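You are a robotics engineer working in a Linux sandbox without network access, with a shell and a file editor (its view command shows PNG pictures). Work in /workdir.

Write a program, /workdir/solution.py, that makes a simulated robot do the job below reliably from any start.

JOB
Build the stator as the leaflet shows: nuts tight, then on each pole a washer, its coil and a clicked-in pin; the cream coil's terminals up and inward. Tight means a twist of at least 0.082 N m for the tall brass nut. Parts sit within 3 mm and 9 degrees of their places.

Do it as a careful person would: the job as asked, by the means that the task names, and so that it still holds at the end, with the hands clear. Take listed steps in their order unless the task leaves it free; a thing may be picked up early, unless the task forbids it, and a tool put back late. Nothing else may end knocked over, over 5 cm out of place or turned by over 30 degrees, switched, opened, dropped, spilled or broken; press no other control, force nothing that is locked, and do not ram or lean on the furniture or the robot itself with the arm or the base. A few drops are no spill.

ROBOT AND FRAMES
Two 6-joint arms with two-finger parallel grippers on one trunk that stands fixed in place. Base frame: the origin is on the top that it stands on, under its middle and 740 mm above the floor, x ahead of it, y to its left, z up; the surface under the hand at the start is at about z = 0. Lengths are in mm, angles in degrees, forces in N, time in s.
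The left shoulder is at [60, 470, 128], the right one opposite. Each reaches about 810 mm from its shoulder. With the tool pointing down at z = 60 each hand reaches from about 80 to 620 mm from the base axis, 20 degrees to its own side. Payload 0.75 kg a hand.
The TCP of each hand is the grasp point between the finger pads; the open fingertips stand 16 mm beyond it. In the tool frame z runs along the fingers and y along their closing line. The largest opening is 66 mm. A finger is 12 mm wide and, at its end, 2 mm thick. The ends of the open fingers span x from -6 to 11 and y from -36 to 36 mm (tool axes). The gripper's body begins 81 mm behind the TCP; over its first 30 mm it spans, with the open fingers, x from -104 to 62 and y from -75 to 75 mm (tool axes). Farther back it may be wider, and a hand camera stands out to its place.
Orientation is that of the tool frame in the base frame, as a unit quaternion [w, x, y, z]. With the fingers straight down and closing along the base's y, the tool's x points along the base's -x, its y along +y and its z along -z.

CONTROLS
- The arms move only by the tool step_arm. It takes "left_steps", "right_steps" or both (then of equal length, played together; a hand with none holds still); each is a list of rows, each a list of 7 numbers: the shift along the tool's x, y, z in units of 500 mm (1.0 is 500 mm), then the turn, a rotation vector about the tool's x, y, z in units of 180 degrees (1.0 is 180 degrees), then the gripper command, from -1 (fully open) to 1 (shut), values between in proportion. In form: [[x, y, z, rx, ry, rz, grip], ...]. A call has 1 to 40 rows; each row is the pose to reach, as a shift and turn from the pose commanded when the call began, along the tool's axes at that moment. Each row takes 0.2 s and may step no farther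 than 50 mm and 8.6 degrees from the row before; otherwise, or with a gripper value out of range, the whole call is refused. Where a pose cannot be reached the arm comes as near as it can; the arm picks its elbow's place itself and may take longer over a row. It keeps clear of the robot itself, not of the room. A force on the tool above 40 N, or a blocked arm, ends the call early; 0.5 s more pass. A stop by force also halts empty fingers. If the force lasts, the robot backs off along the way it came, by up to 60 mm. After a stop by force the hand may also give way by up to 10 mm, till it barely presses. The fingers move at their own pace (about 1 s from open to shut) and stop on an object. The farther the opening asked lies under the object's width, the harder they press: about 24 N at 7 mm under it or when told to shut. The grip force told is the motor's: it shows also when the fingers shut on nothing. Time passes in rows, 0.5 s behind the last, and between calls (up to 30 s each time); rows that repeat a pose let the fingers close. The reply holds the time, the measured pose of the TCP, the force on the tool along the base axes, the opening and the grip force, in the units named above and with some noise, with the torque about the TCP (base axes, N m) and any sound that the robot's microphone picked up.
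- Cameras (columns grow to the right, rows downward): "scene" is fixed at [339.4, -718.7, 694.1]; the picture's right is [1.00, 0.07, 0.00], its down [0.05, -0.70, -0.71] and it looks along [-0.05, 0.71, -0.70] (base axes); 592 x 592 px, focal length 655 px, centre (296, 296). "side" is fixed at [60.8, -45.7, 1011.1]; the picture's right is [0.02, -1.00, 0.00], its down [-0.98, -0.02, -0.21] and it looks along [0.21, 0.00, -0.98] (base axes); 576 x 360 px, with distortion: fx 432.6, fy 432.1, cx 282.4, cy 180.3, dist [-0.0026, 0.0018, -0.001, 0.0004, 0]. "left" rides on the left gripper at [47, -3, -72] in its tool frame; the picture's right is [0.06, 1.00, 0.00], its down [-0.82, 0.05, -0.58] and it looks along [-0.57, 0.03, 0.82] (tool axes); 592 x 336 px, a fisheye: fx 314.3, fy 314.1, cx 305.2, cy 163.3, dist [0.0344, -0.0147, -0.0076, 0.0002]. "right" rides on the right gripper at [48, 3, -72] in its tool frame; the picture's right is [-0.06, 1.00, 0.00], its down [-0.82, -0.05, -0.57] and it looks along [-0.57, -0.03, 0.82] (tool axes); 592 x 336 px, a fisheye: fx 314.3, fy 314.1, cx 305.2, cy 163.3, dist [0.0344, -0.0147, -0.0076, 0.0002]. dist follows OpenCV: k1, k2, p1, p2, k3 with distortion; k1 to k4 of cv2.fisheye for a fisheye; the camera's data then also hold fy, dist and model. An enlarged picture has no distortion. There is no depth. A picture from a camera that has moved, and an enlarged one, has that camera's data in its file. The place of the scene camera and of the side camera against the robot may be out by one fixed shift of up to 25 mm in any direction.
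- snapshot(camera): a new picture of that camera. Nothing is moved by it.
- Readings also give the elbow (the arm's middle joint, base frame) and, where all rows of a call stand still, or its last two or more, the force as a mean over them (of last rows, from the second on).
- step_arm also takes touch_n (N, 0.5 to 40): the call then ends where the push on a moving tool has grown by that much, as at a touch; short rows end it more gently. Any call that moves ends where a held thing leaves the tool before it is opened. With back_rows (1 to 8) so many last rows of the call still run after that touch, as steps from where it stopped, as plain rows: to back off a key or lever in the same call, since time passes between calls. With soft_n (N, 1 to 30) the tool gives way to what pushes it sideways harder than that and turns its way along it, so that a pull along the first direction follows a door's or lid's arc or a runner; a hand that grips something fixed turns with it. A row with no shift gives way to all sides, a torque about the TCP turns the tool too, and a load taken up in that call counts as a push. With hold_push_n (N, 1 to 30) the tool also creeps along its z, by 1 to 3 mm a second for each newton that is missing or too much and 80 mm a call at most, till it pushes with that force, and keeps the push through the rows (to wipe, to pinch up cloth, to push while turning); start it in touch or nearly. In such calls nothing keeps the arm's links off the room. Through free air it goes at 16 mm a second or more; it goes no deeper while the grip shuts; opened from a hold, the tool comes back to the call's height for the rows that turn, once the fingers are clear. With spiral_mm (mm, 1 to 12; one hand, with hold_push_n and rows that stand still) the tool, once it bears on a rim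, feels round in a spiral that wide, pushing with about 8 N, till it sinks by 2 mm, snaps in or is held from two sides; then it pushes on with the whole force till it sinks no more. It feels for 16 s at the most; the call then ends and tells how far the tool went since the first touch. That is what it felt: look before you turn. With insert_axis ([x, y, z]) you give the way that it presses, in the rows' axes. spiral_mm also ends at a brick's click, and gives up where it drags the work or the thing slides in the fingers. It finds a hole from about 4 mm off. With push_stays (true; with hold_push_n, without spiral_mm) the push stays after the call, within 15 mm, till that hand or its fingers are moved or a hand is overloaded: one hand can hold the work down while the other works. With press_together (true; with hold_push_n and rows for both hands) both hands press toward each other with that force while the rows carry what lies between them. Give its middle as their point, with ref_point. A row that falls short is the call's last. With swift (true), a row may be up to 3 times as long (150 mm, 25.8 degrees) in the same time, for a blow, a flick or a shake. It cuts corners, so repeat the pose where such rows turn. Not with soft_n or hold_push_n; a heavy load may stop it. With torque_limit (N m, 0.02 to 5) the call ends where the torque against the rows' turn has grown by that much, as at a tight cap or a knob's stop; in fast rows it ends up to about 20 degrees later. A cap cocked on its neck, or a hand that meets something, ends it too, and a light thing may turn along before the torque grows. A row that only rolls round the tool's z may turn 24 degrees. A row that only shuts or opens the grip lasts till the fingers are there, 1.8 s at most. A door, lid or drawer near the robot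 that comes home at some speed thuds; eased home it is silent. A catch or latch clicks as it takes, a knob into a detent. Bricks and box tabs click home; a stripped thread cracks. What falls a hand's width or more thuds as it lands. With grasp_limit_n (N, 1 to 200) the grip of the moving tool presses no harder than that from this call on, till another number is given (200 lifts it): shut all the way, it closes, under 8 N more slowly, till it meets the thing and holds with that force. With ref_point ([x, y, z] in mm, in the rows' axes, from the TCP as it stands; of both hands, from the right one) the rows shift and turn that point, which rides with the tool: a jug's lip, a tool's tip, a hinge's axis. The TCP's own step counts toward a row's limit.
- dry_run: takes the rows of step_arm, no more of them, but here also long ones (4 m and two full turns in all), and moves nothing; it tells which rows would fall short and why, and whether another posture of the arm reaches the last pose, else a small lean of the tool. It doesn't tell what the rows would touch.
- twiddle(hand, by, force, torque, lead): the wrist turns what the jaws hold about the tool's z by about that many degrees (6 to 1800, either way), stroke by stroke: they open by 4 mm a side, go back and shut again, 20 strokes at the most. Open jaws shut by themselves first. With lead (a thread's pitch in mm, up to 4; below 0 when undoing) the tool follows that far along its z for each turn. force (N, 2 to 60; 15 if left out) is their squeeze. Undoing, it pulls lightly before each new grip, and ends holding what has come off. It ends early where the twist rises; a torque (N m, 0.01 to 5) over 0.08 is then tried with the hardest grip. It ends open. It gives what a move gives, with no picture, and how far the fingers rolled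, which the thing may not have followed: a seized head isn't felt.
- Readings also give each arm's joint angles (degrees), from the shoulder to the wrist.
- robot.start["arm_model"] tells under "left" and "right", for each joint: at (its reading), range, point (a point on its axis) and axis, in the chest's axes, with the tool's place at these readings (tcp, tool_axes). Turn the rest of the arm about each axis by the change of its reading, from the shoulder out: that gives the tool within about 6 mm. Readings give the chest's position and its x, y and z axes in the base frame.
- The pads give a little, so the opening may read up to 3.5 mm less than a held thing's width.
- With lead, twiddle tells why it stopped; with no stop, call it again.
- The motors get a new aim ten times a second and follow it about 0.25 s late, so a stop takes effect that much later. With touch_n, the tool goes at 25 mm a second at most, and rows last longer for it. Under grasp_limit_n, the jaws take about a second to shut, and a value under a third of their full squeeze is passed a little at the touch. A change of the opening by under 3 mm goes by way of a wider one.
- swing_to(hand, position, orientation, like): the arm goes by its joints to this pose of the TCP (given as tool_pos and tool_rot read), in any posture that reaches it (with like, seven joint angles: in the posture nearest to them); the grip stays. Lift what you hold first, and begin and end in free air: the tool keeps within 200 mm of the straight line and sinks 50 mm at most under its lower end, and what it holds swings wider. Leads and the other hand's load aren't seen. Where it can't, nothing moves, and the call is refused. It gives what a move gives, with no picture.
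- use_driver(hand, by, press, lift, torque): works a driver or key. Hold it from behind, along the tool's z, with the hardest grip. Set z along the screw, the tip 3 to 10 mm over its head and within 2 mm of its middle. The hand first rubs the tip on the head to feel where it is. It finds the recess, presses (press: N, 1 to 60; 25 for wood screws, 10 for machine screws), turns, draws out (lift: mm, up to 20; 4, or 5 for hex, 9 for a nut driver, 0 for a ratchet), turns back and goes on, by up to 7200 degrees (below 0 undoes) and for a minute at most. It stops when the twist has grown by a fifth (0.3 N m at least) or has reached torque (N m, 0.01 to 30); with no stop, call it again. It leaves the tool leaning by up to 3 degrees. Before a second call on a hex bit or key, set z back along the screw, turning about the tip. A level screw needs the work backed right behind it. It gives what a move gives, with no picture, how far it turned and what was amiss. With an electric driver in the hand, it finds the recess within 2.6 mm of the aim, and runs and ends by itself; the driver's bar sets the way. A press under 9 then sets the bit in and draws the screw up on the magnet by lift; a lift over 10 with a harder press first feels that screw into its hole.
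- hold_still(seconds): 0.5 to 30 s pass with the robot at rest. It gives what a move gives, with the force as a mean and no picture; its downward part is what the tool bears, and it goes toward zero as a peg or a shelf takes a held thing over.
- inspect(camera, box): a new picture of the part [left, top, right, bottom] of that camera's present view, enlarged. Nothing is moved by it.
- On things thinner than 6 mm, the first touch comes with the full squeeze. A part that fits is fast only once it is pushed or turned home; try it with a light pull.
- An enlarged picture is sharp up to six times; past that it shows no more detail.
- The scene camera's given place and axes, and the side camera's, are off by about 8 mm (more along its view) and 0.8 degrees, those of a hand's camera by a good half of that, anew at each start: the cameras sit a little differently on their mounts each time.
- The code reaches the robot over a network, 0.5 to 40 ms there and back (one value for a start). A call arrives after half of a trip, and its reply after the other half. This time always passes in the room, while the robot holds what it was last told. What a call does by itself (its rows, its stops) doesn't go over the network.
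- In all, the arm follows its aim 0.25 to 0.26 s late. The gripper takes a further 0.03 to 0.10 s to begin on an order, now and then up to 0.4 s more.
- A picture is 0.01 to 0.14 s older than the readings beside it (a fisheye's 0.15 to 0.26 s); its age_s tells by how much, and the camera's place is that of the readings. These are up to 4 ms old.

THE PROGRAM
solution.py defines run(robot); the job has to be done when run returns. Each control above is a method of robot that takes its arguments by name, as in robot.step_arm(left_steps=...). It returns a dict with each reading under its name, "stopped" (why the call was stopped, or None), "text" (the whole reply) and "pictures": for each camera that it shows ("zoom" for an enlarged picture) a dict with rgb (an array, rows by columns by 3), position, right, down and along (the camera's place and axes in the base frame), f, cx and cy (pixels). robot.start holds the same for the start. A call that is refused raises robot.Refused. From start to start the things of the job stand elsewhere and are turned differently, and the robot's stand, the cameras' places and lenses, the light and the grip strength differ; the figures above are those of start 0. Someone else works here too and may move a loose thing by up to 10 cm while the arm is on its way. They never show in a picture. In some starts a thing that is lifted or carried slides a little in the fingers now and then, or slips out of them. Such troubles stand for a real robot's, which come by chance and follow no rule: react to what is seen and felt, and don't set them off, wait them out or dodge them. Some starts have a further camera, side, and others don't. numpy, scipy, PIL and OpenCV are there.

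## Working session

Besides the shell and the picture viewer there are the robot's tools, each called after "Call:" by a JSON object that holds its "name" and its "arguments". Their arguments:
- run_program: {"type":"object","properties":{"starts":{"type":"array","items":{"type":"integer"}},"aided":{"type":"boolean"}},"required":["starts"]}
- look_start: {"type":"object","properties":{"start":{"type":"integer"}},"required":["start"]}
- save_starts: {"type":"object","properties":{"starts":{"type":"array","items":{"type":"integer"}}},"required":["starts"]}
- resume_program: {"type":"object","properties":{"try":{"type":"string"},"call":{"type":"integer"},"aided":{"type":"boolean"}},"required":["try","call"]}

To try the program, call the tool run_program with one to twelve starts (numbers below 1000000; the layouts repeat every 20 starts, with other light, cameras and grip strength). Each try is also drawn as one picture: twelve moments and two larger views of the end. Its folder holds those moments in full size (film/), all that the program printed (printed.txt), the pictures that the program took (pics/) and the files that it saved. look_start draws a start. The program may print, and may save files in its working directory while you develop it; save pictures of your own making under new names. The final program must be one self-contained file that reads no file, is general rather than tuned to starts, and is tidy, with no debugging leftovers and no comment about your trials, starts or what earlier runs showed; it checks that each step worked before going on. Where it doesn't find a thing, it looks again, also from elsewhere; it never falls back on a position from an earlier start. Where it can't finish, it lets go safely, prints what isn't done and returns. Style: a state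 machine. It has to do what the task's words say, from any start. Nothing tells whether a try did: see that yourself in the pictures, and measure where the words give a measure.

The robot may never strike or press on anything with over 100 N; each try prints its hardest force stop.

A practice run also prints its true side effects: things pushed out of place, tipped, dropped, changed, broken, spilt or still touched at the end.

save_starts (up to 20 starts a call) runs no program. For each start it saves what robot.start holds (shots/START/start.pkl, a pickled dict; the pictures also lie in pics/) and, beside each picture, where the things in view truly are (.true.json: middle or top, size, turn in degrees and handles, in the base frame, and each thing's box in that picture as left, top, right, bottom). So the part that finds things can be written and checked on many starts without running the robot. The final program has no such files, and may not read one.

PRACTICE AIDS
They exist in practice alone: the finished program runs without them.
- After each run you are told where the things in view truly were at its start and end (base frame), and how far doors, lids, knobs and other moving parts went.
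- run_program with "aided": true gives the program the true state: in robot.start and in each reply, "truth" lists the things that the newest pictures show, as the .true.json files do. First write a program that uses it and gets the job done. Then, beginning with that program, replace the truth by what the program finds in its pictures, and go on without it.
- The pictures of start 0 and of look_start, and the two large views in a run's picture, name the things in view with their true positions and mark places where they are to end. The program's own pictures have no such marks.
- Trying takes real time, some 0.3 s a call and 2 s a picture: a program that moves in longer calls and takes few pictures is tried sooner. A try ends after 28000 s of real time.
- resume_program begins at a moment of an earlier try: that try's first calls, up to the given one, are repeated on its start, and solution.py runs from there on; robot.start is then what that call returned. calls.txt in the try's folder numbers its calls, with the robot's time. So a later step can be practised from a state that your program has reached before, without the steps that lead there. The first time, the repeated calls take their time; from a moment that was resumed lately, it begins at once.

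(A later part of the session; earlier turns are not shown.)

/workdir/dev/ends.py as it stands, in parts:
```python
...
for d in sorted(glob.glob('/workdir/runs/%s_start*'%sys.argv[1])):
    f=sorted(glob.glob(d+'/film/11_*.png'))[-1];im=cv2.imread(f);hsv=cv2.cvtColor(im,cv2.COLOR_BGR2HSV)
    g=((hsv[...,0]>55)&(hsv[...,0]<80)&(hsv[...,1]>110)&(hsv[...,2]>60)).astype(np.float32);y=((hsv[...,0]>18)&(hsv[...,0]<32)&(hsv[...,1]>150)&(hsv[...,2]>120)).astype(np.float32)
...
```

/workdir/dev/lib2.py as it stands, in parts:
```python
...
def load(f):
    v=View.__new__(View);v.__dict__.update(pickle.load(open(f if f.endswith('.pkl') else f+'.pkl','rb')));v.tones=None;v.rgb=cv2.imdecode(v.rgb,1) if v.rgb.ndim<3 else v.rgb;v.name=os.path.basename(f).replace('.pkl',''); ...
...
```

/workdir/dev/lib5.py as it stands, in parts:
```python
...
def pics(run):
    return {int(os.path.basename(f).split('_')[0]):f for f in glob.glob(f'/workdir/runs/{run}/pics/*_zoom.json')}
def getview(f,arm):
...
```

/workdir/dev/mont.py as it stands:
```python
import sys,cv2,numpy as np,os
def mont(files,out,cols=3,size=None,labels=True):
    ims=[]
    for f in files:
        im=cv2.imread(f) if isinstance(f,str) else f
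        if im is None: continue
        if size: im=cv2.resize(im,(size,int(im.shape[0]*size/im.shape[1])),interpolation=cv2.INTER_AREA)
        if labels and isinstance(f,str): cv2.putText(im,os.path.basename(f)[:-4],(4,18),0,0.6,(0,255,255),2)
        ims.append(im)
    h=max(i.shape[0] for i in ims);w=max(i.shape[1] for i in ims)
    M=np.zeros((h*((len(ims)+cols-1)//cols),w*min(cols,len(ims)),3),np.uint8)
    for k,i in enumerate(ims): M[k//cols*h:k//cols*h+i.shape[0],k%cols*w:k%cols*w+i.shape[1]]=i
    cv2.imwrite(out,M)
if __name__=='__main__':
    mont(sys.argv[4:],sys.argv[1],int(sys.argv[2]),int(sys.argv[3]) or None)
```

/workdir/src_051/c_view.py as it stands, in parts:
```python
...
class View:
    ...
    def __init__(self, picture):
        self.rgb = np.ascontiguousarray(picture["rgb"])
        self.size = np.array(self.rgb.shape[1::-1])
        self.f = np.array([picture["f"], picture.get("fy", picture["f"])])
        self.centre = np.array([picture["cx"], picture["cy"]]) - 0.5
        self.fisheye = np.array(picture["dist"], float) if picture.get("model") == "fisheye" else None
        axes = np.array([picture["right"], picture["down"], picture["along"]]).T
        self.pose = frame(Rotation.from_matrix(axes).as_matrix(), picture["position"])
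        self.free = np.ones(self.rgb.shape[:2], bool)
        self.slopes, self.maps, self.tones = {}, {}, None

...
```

View /workdir/dev/m.jpg

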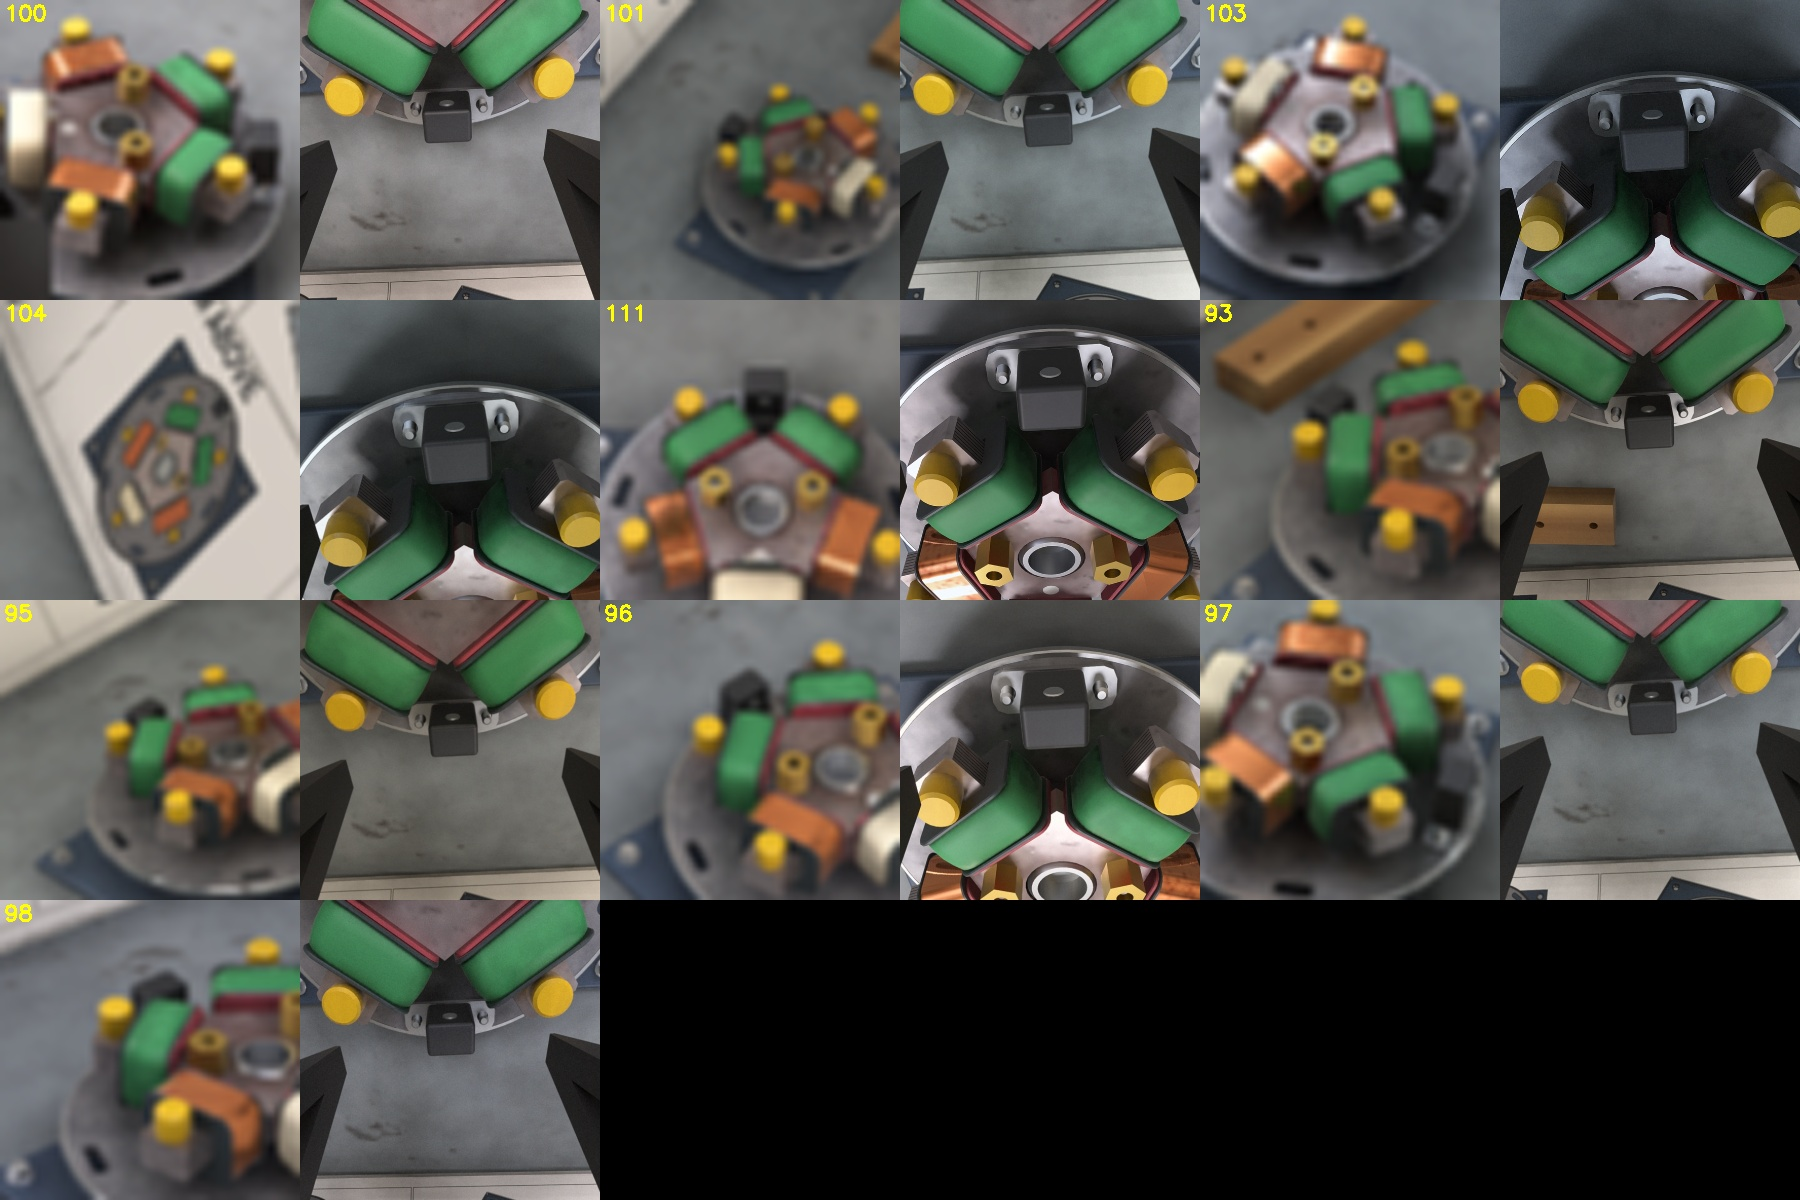

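```bash
cd /workdir && python - <<'E'
import glob,os,json,sys,cv2,numpy as np
sys.path.insert(0,'/workdir/dev')
from mont import mont
n=lambda f:int(os.path.basename(f).split('_')[0])
FX={103:(345,-50),111:(295,-50),93:(295,0),95:(295,0),96:(295,-100),97:(345,-50),98:(295,0),100:(345,-50),101:(345,-50),104:(345,-50)}
T=[];W=[]
for s,(x,y) in FX.items():
    d=f'runs/051_start{s}';im=cv2.imread(sorted(glob.glob(d+'/film/11_*.png'))[-1]);c=json.load(open(d+'/pics/000_scene.json'))
    k=im.shape[1]/cv2.imread(d+'/pics/000_scene.png').shape[1];p=np.array([x,y,48.])-c['position'];z=p@c['along']
    u,v=k*(c['cx']+c['f']*(p@c['right'])/z),k*(c['cy']+c['f']*(p@c['down'])/z);h=int(k*c['f']*105/z)
    a=cv2.resize(cv2.getRectSubPix(im,(2*h,2*h),(float(u),float(v))),(380,380),interpolation=cv2.INTER_CUBIC);cv2.putText(a,str(s),(4,22),0,0.8,(0,255,255),2);T.append(a)
    fs=sorted(glob.glob(d+'/pics/*_zoom.json'),key=n);mid=[i for i,f in enumerate(fs) if n(f)>145 and abs(json.load(open(f))['f']-546)<1.5]
    print(s,[n(fs[i]) for i in mid])
    for i in mid:
        for j in (i-2,i-1,i,i+1):
            b=cv2.resize(cv2.imread(fs[min(j,len(fs)-1)][:-4]+'png'),(240,240));cv2.putText(b,'%d:%d'%(s,n(fs[min(j,len(fs)-1)])),(4,18),0,0.6,(0,255,255),2);W.append(b)
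mont(T,'dev/m.jpg',5);mont(W[:64],'dev/m2.jpg',8) if W else print('no mid-run search')
E
```

```text
103 []
111 [836, 1032]
93 [696]
95 [746]
96 [798]
97 []
98 []
100 [720]
101 []
104 [724, 801]
```

View /workdir/dev/m.jpg

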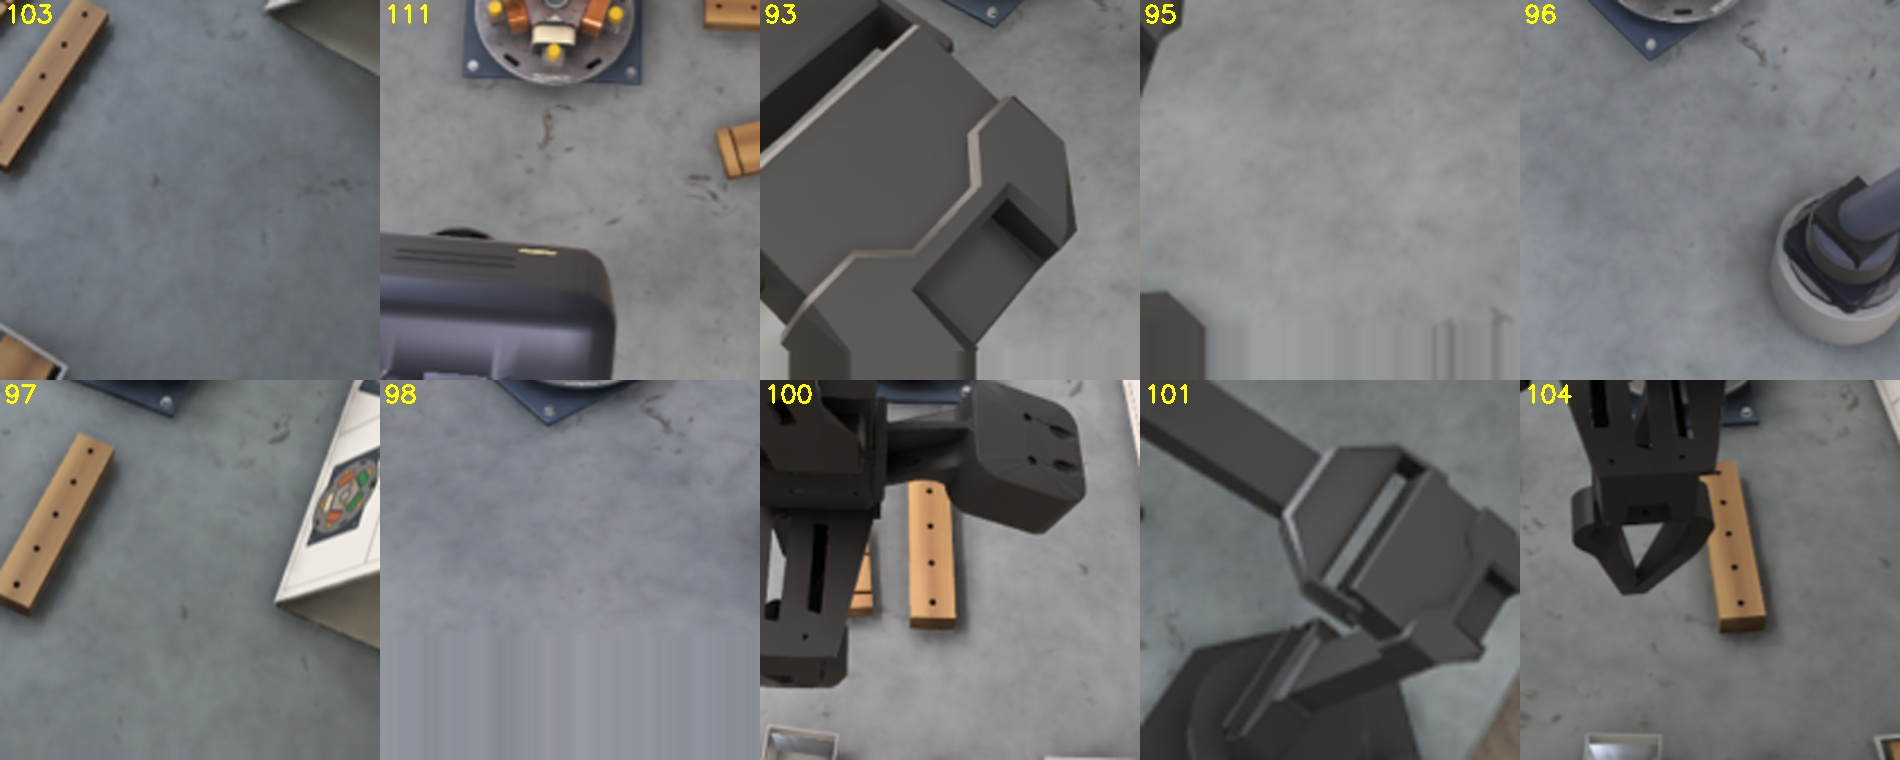

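View /workdir/dev/m2.jpg

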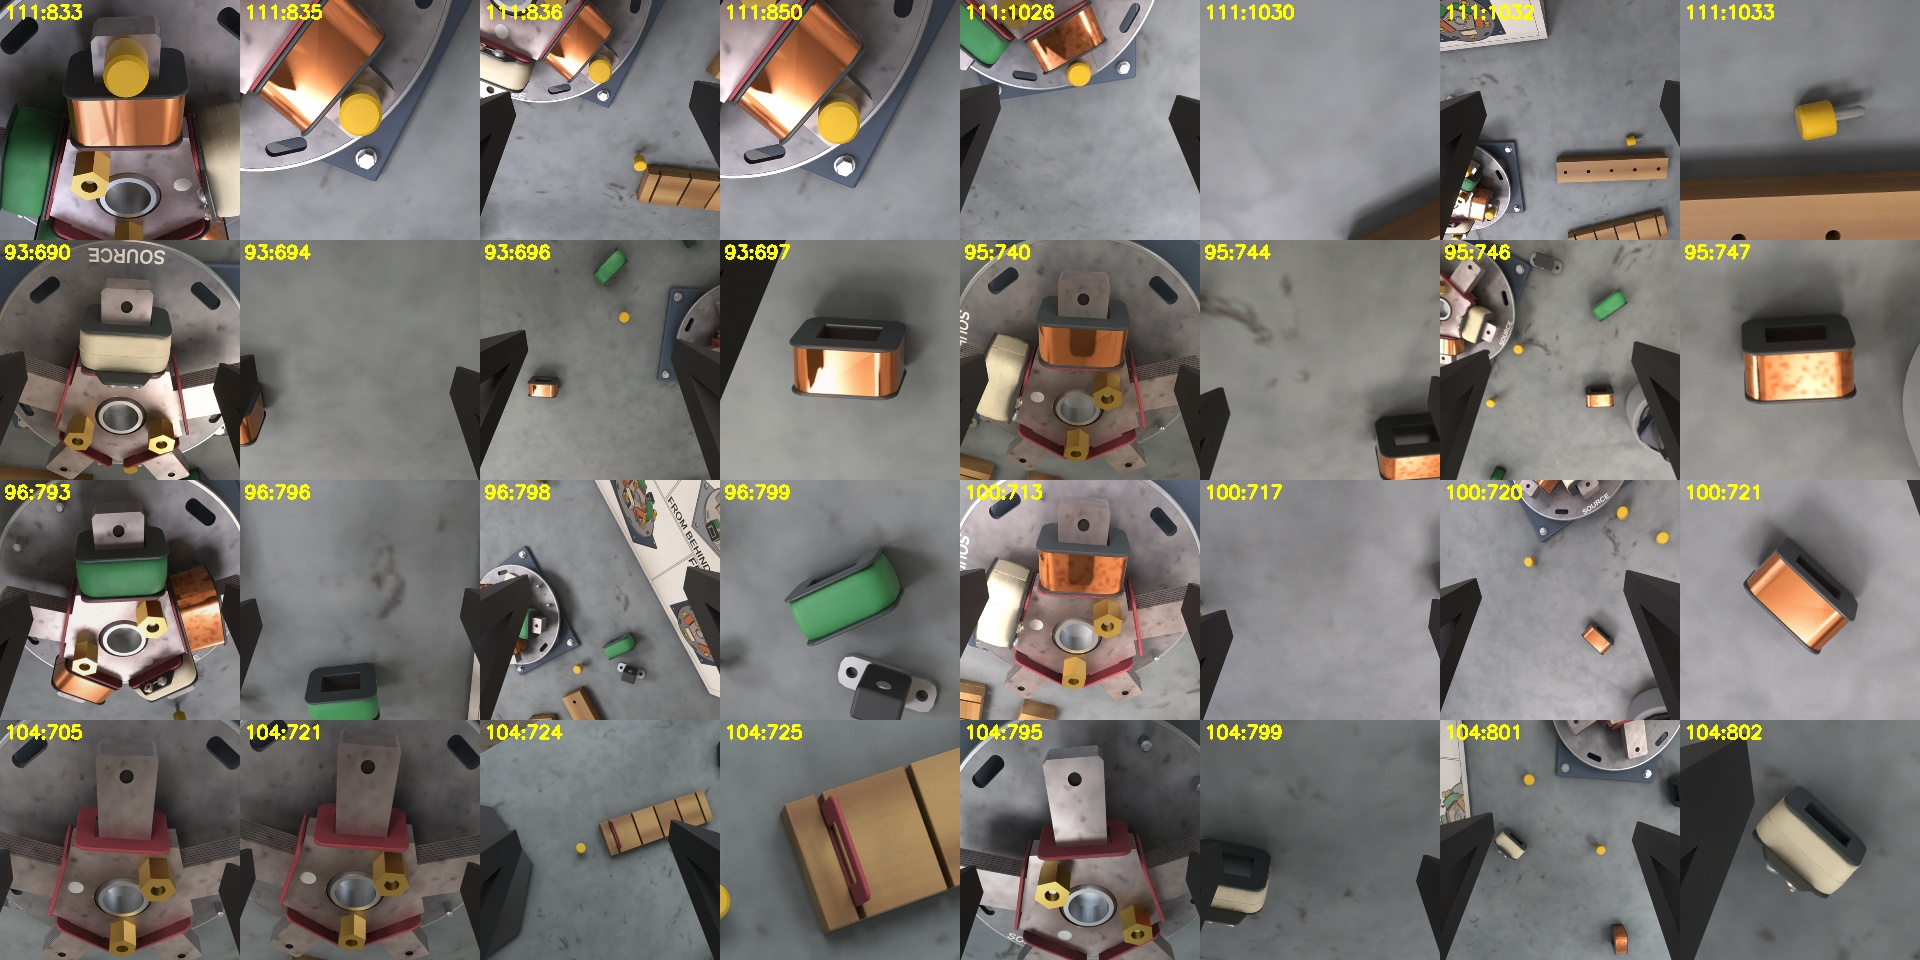

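```bash
cd /workdir && ls runs/051_start104/film | tail -4; python - <<'E'
import glob,os,json,sys,cv2,numpy as np
sys.path.insert(0,'/workdir/dev')
from mont import mont
FX={103:(345,-50),111:(295,-50),93:(295,0),95:(295,0),96:(295,-100),97:(345,-50),98:(295,0),100:(345,-50),101:(345,-50),104:(345,-50)}
T=[]
for s,(x,y) in FX.items():
    d=f'runs/051_start{s}';im=cv2.imread(sorted(glob.glob(d+'/film/11_*.png'))[-1]);c=json.load(open(d+'/pics/000_scene.json'));o=cv2.imread(d+'/pics/000_scene.png')
    k=im.shape[0]/o.shape[0];p=np.array([x,y,48.])-c['position'];z=p@c['along']
    u,v=im.shape[1]/2+k*(c['f']*(p@c['right'])/z),im.shape[0]/2+k*(c['f']*(p@c['down'])/z);h=int(k*c['f']*120/z)
    if s==104: print(im.shape,o.shape,u,v,h)
    a=cv2.resize(cv2.getRectSubPix(im,(2*h,2*h),(float(u),float(v))),(380,380),interpolation=cv2.INTER_CUBIC);cv2.putText(a,str(s),(4,22),0,0.8,(0,255,255),2);T.append(a)
mont(T,'dev/m.jpg',5)
E
```

```text
08_1071s.png
09_1319s.png
10_1551s.png
11_1885s.png
(400, 640, 3) (592, 592, 3) 327.62598686197185 192.04185948088812 63
```

View /workdir/dev/m.jpg

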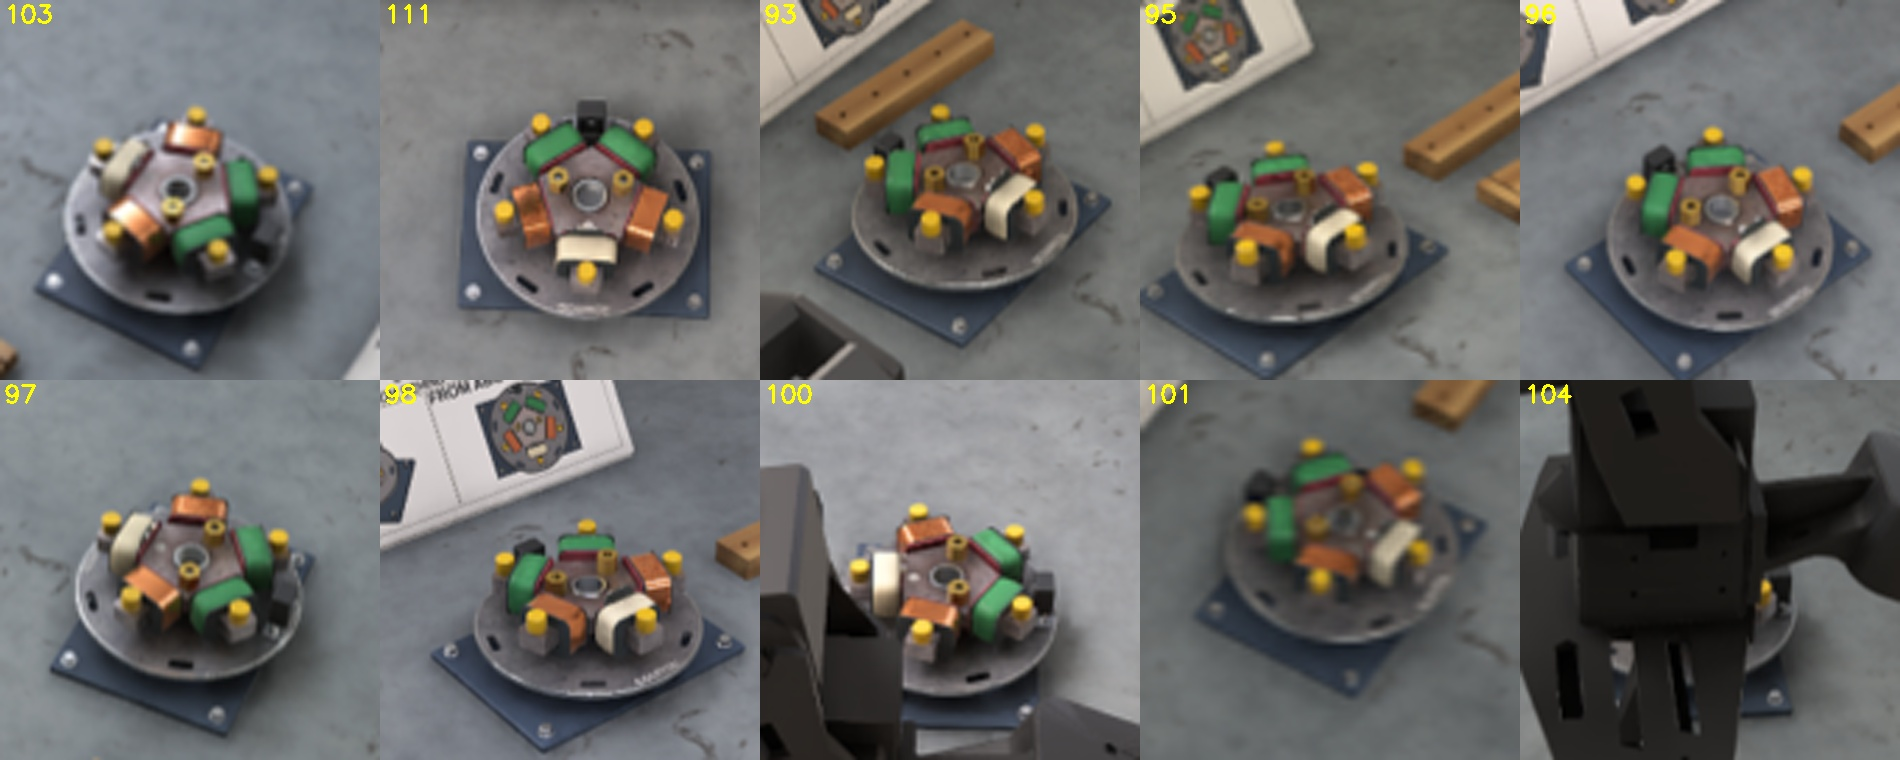

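```bash
cd /workdir && python - <<'E'
import glob,os,sys
sys.path.insert(0,'/workdir/dev')
from mont import mont
n=lambda f:int(os.path.basename(f).split('_')[0])
fs=sorted(glob.glob('runs/051_start104/pics/*_zoom.png'),key=n)
mont(fs[-40:],'dev/m.jpg',8,240)
E
cmp solution.py dev/final_051.py && echo unchanged
```

```text
unchanged
```

View /workdir/dev/m.jpg

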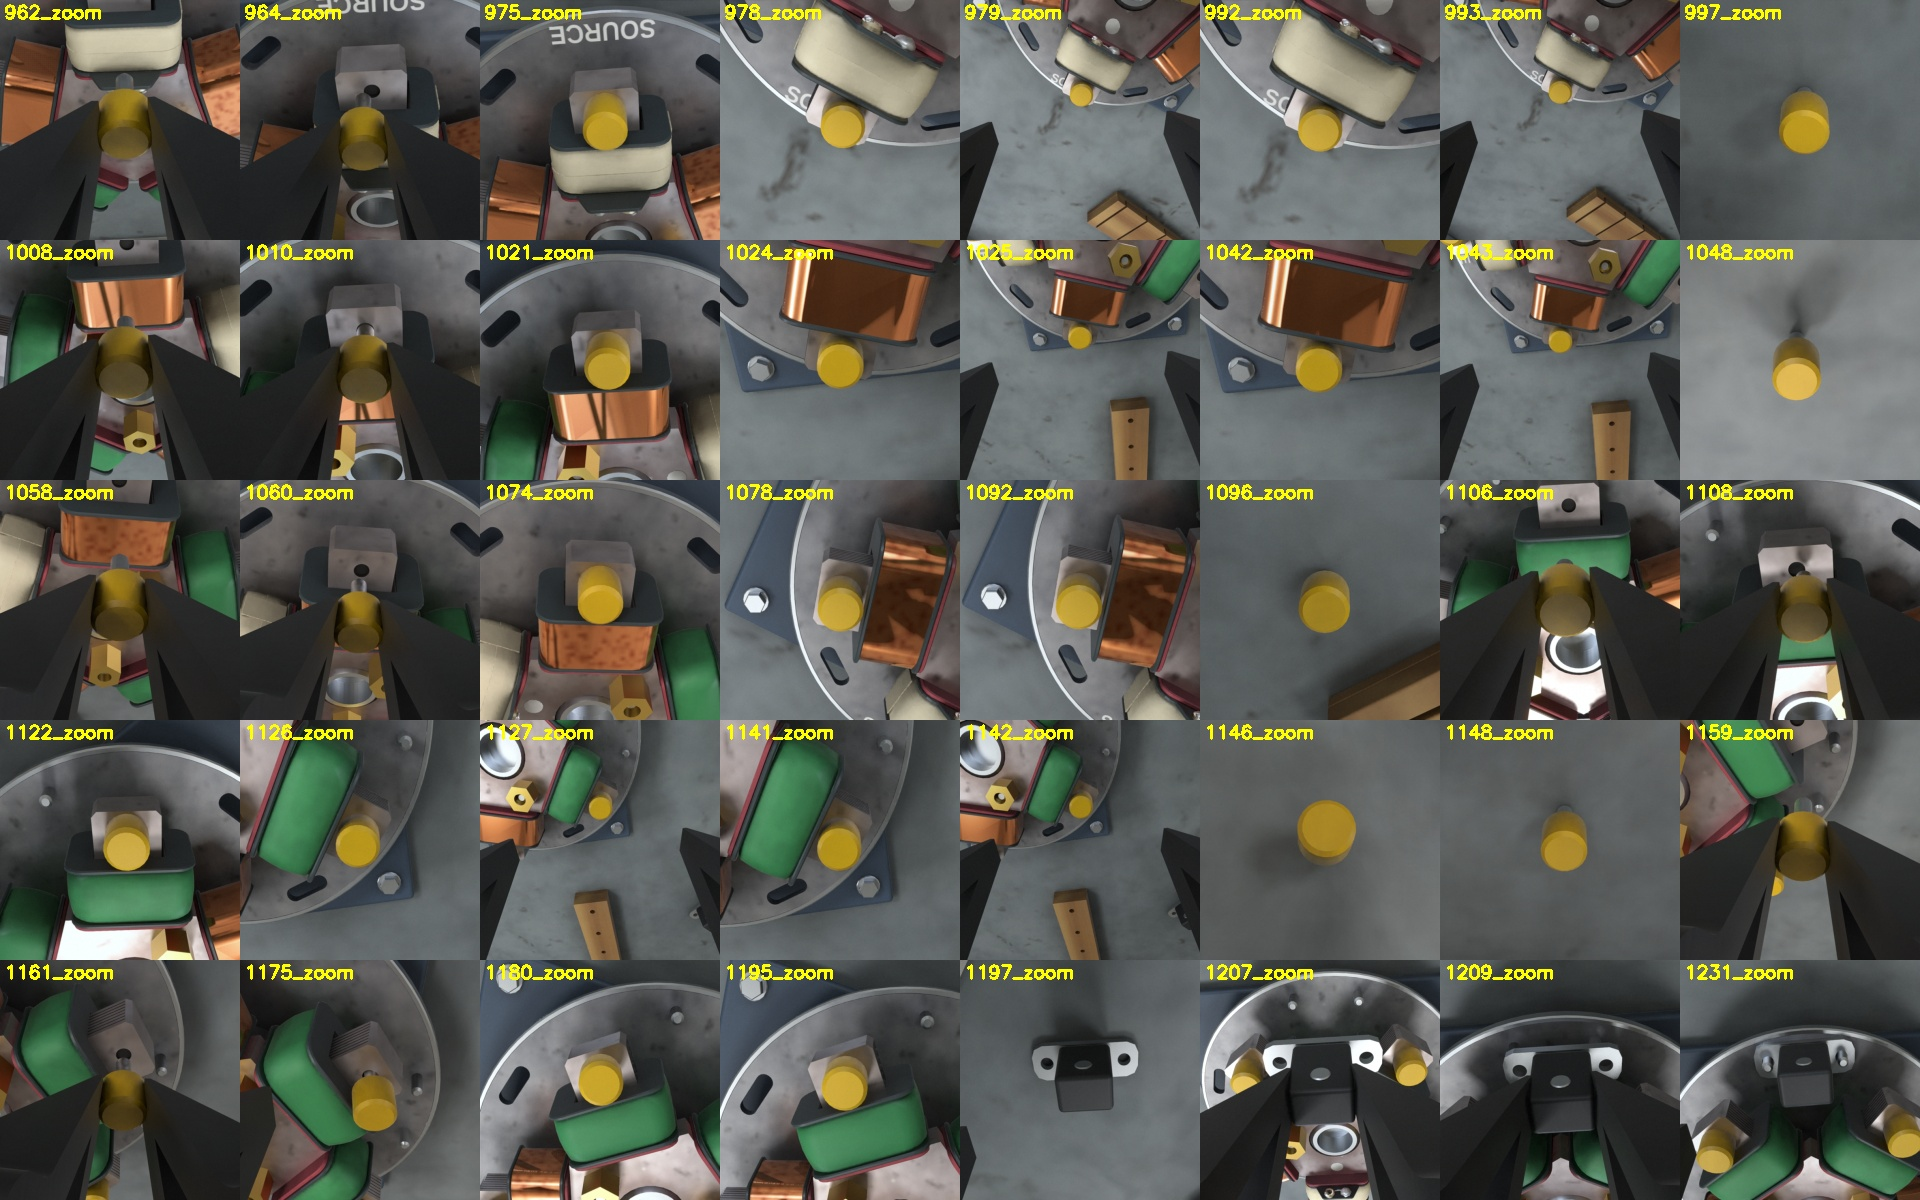

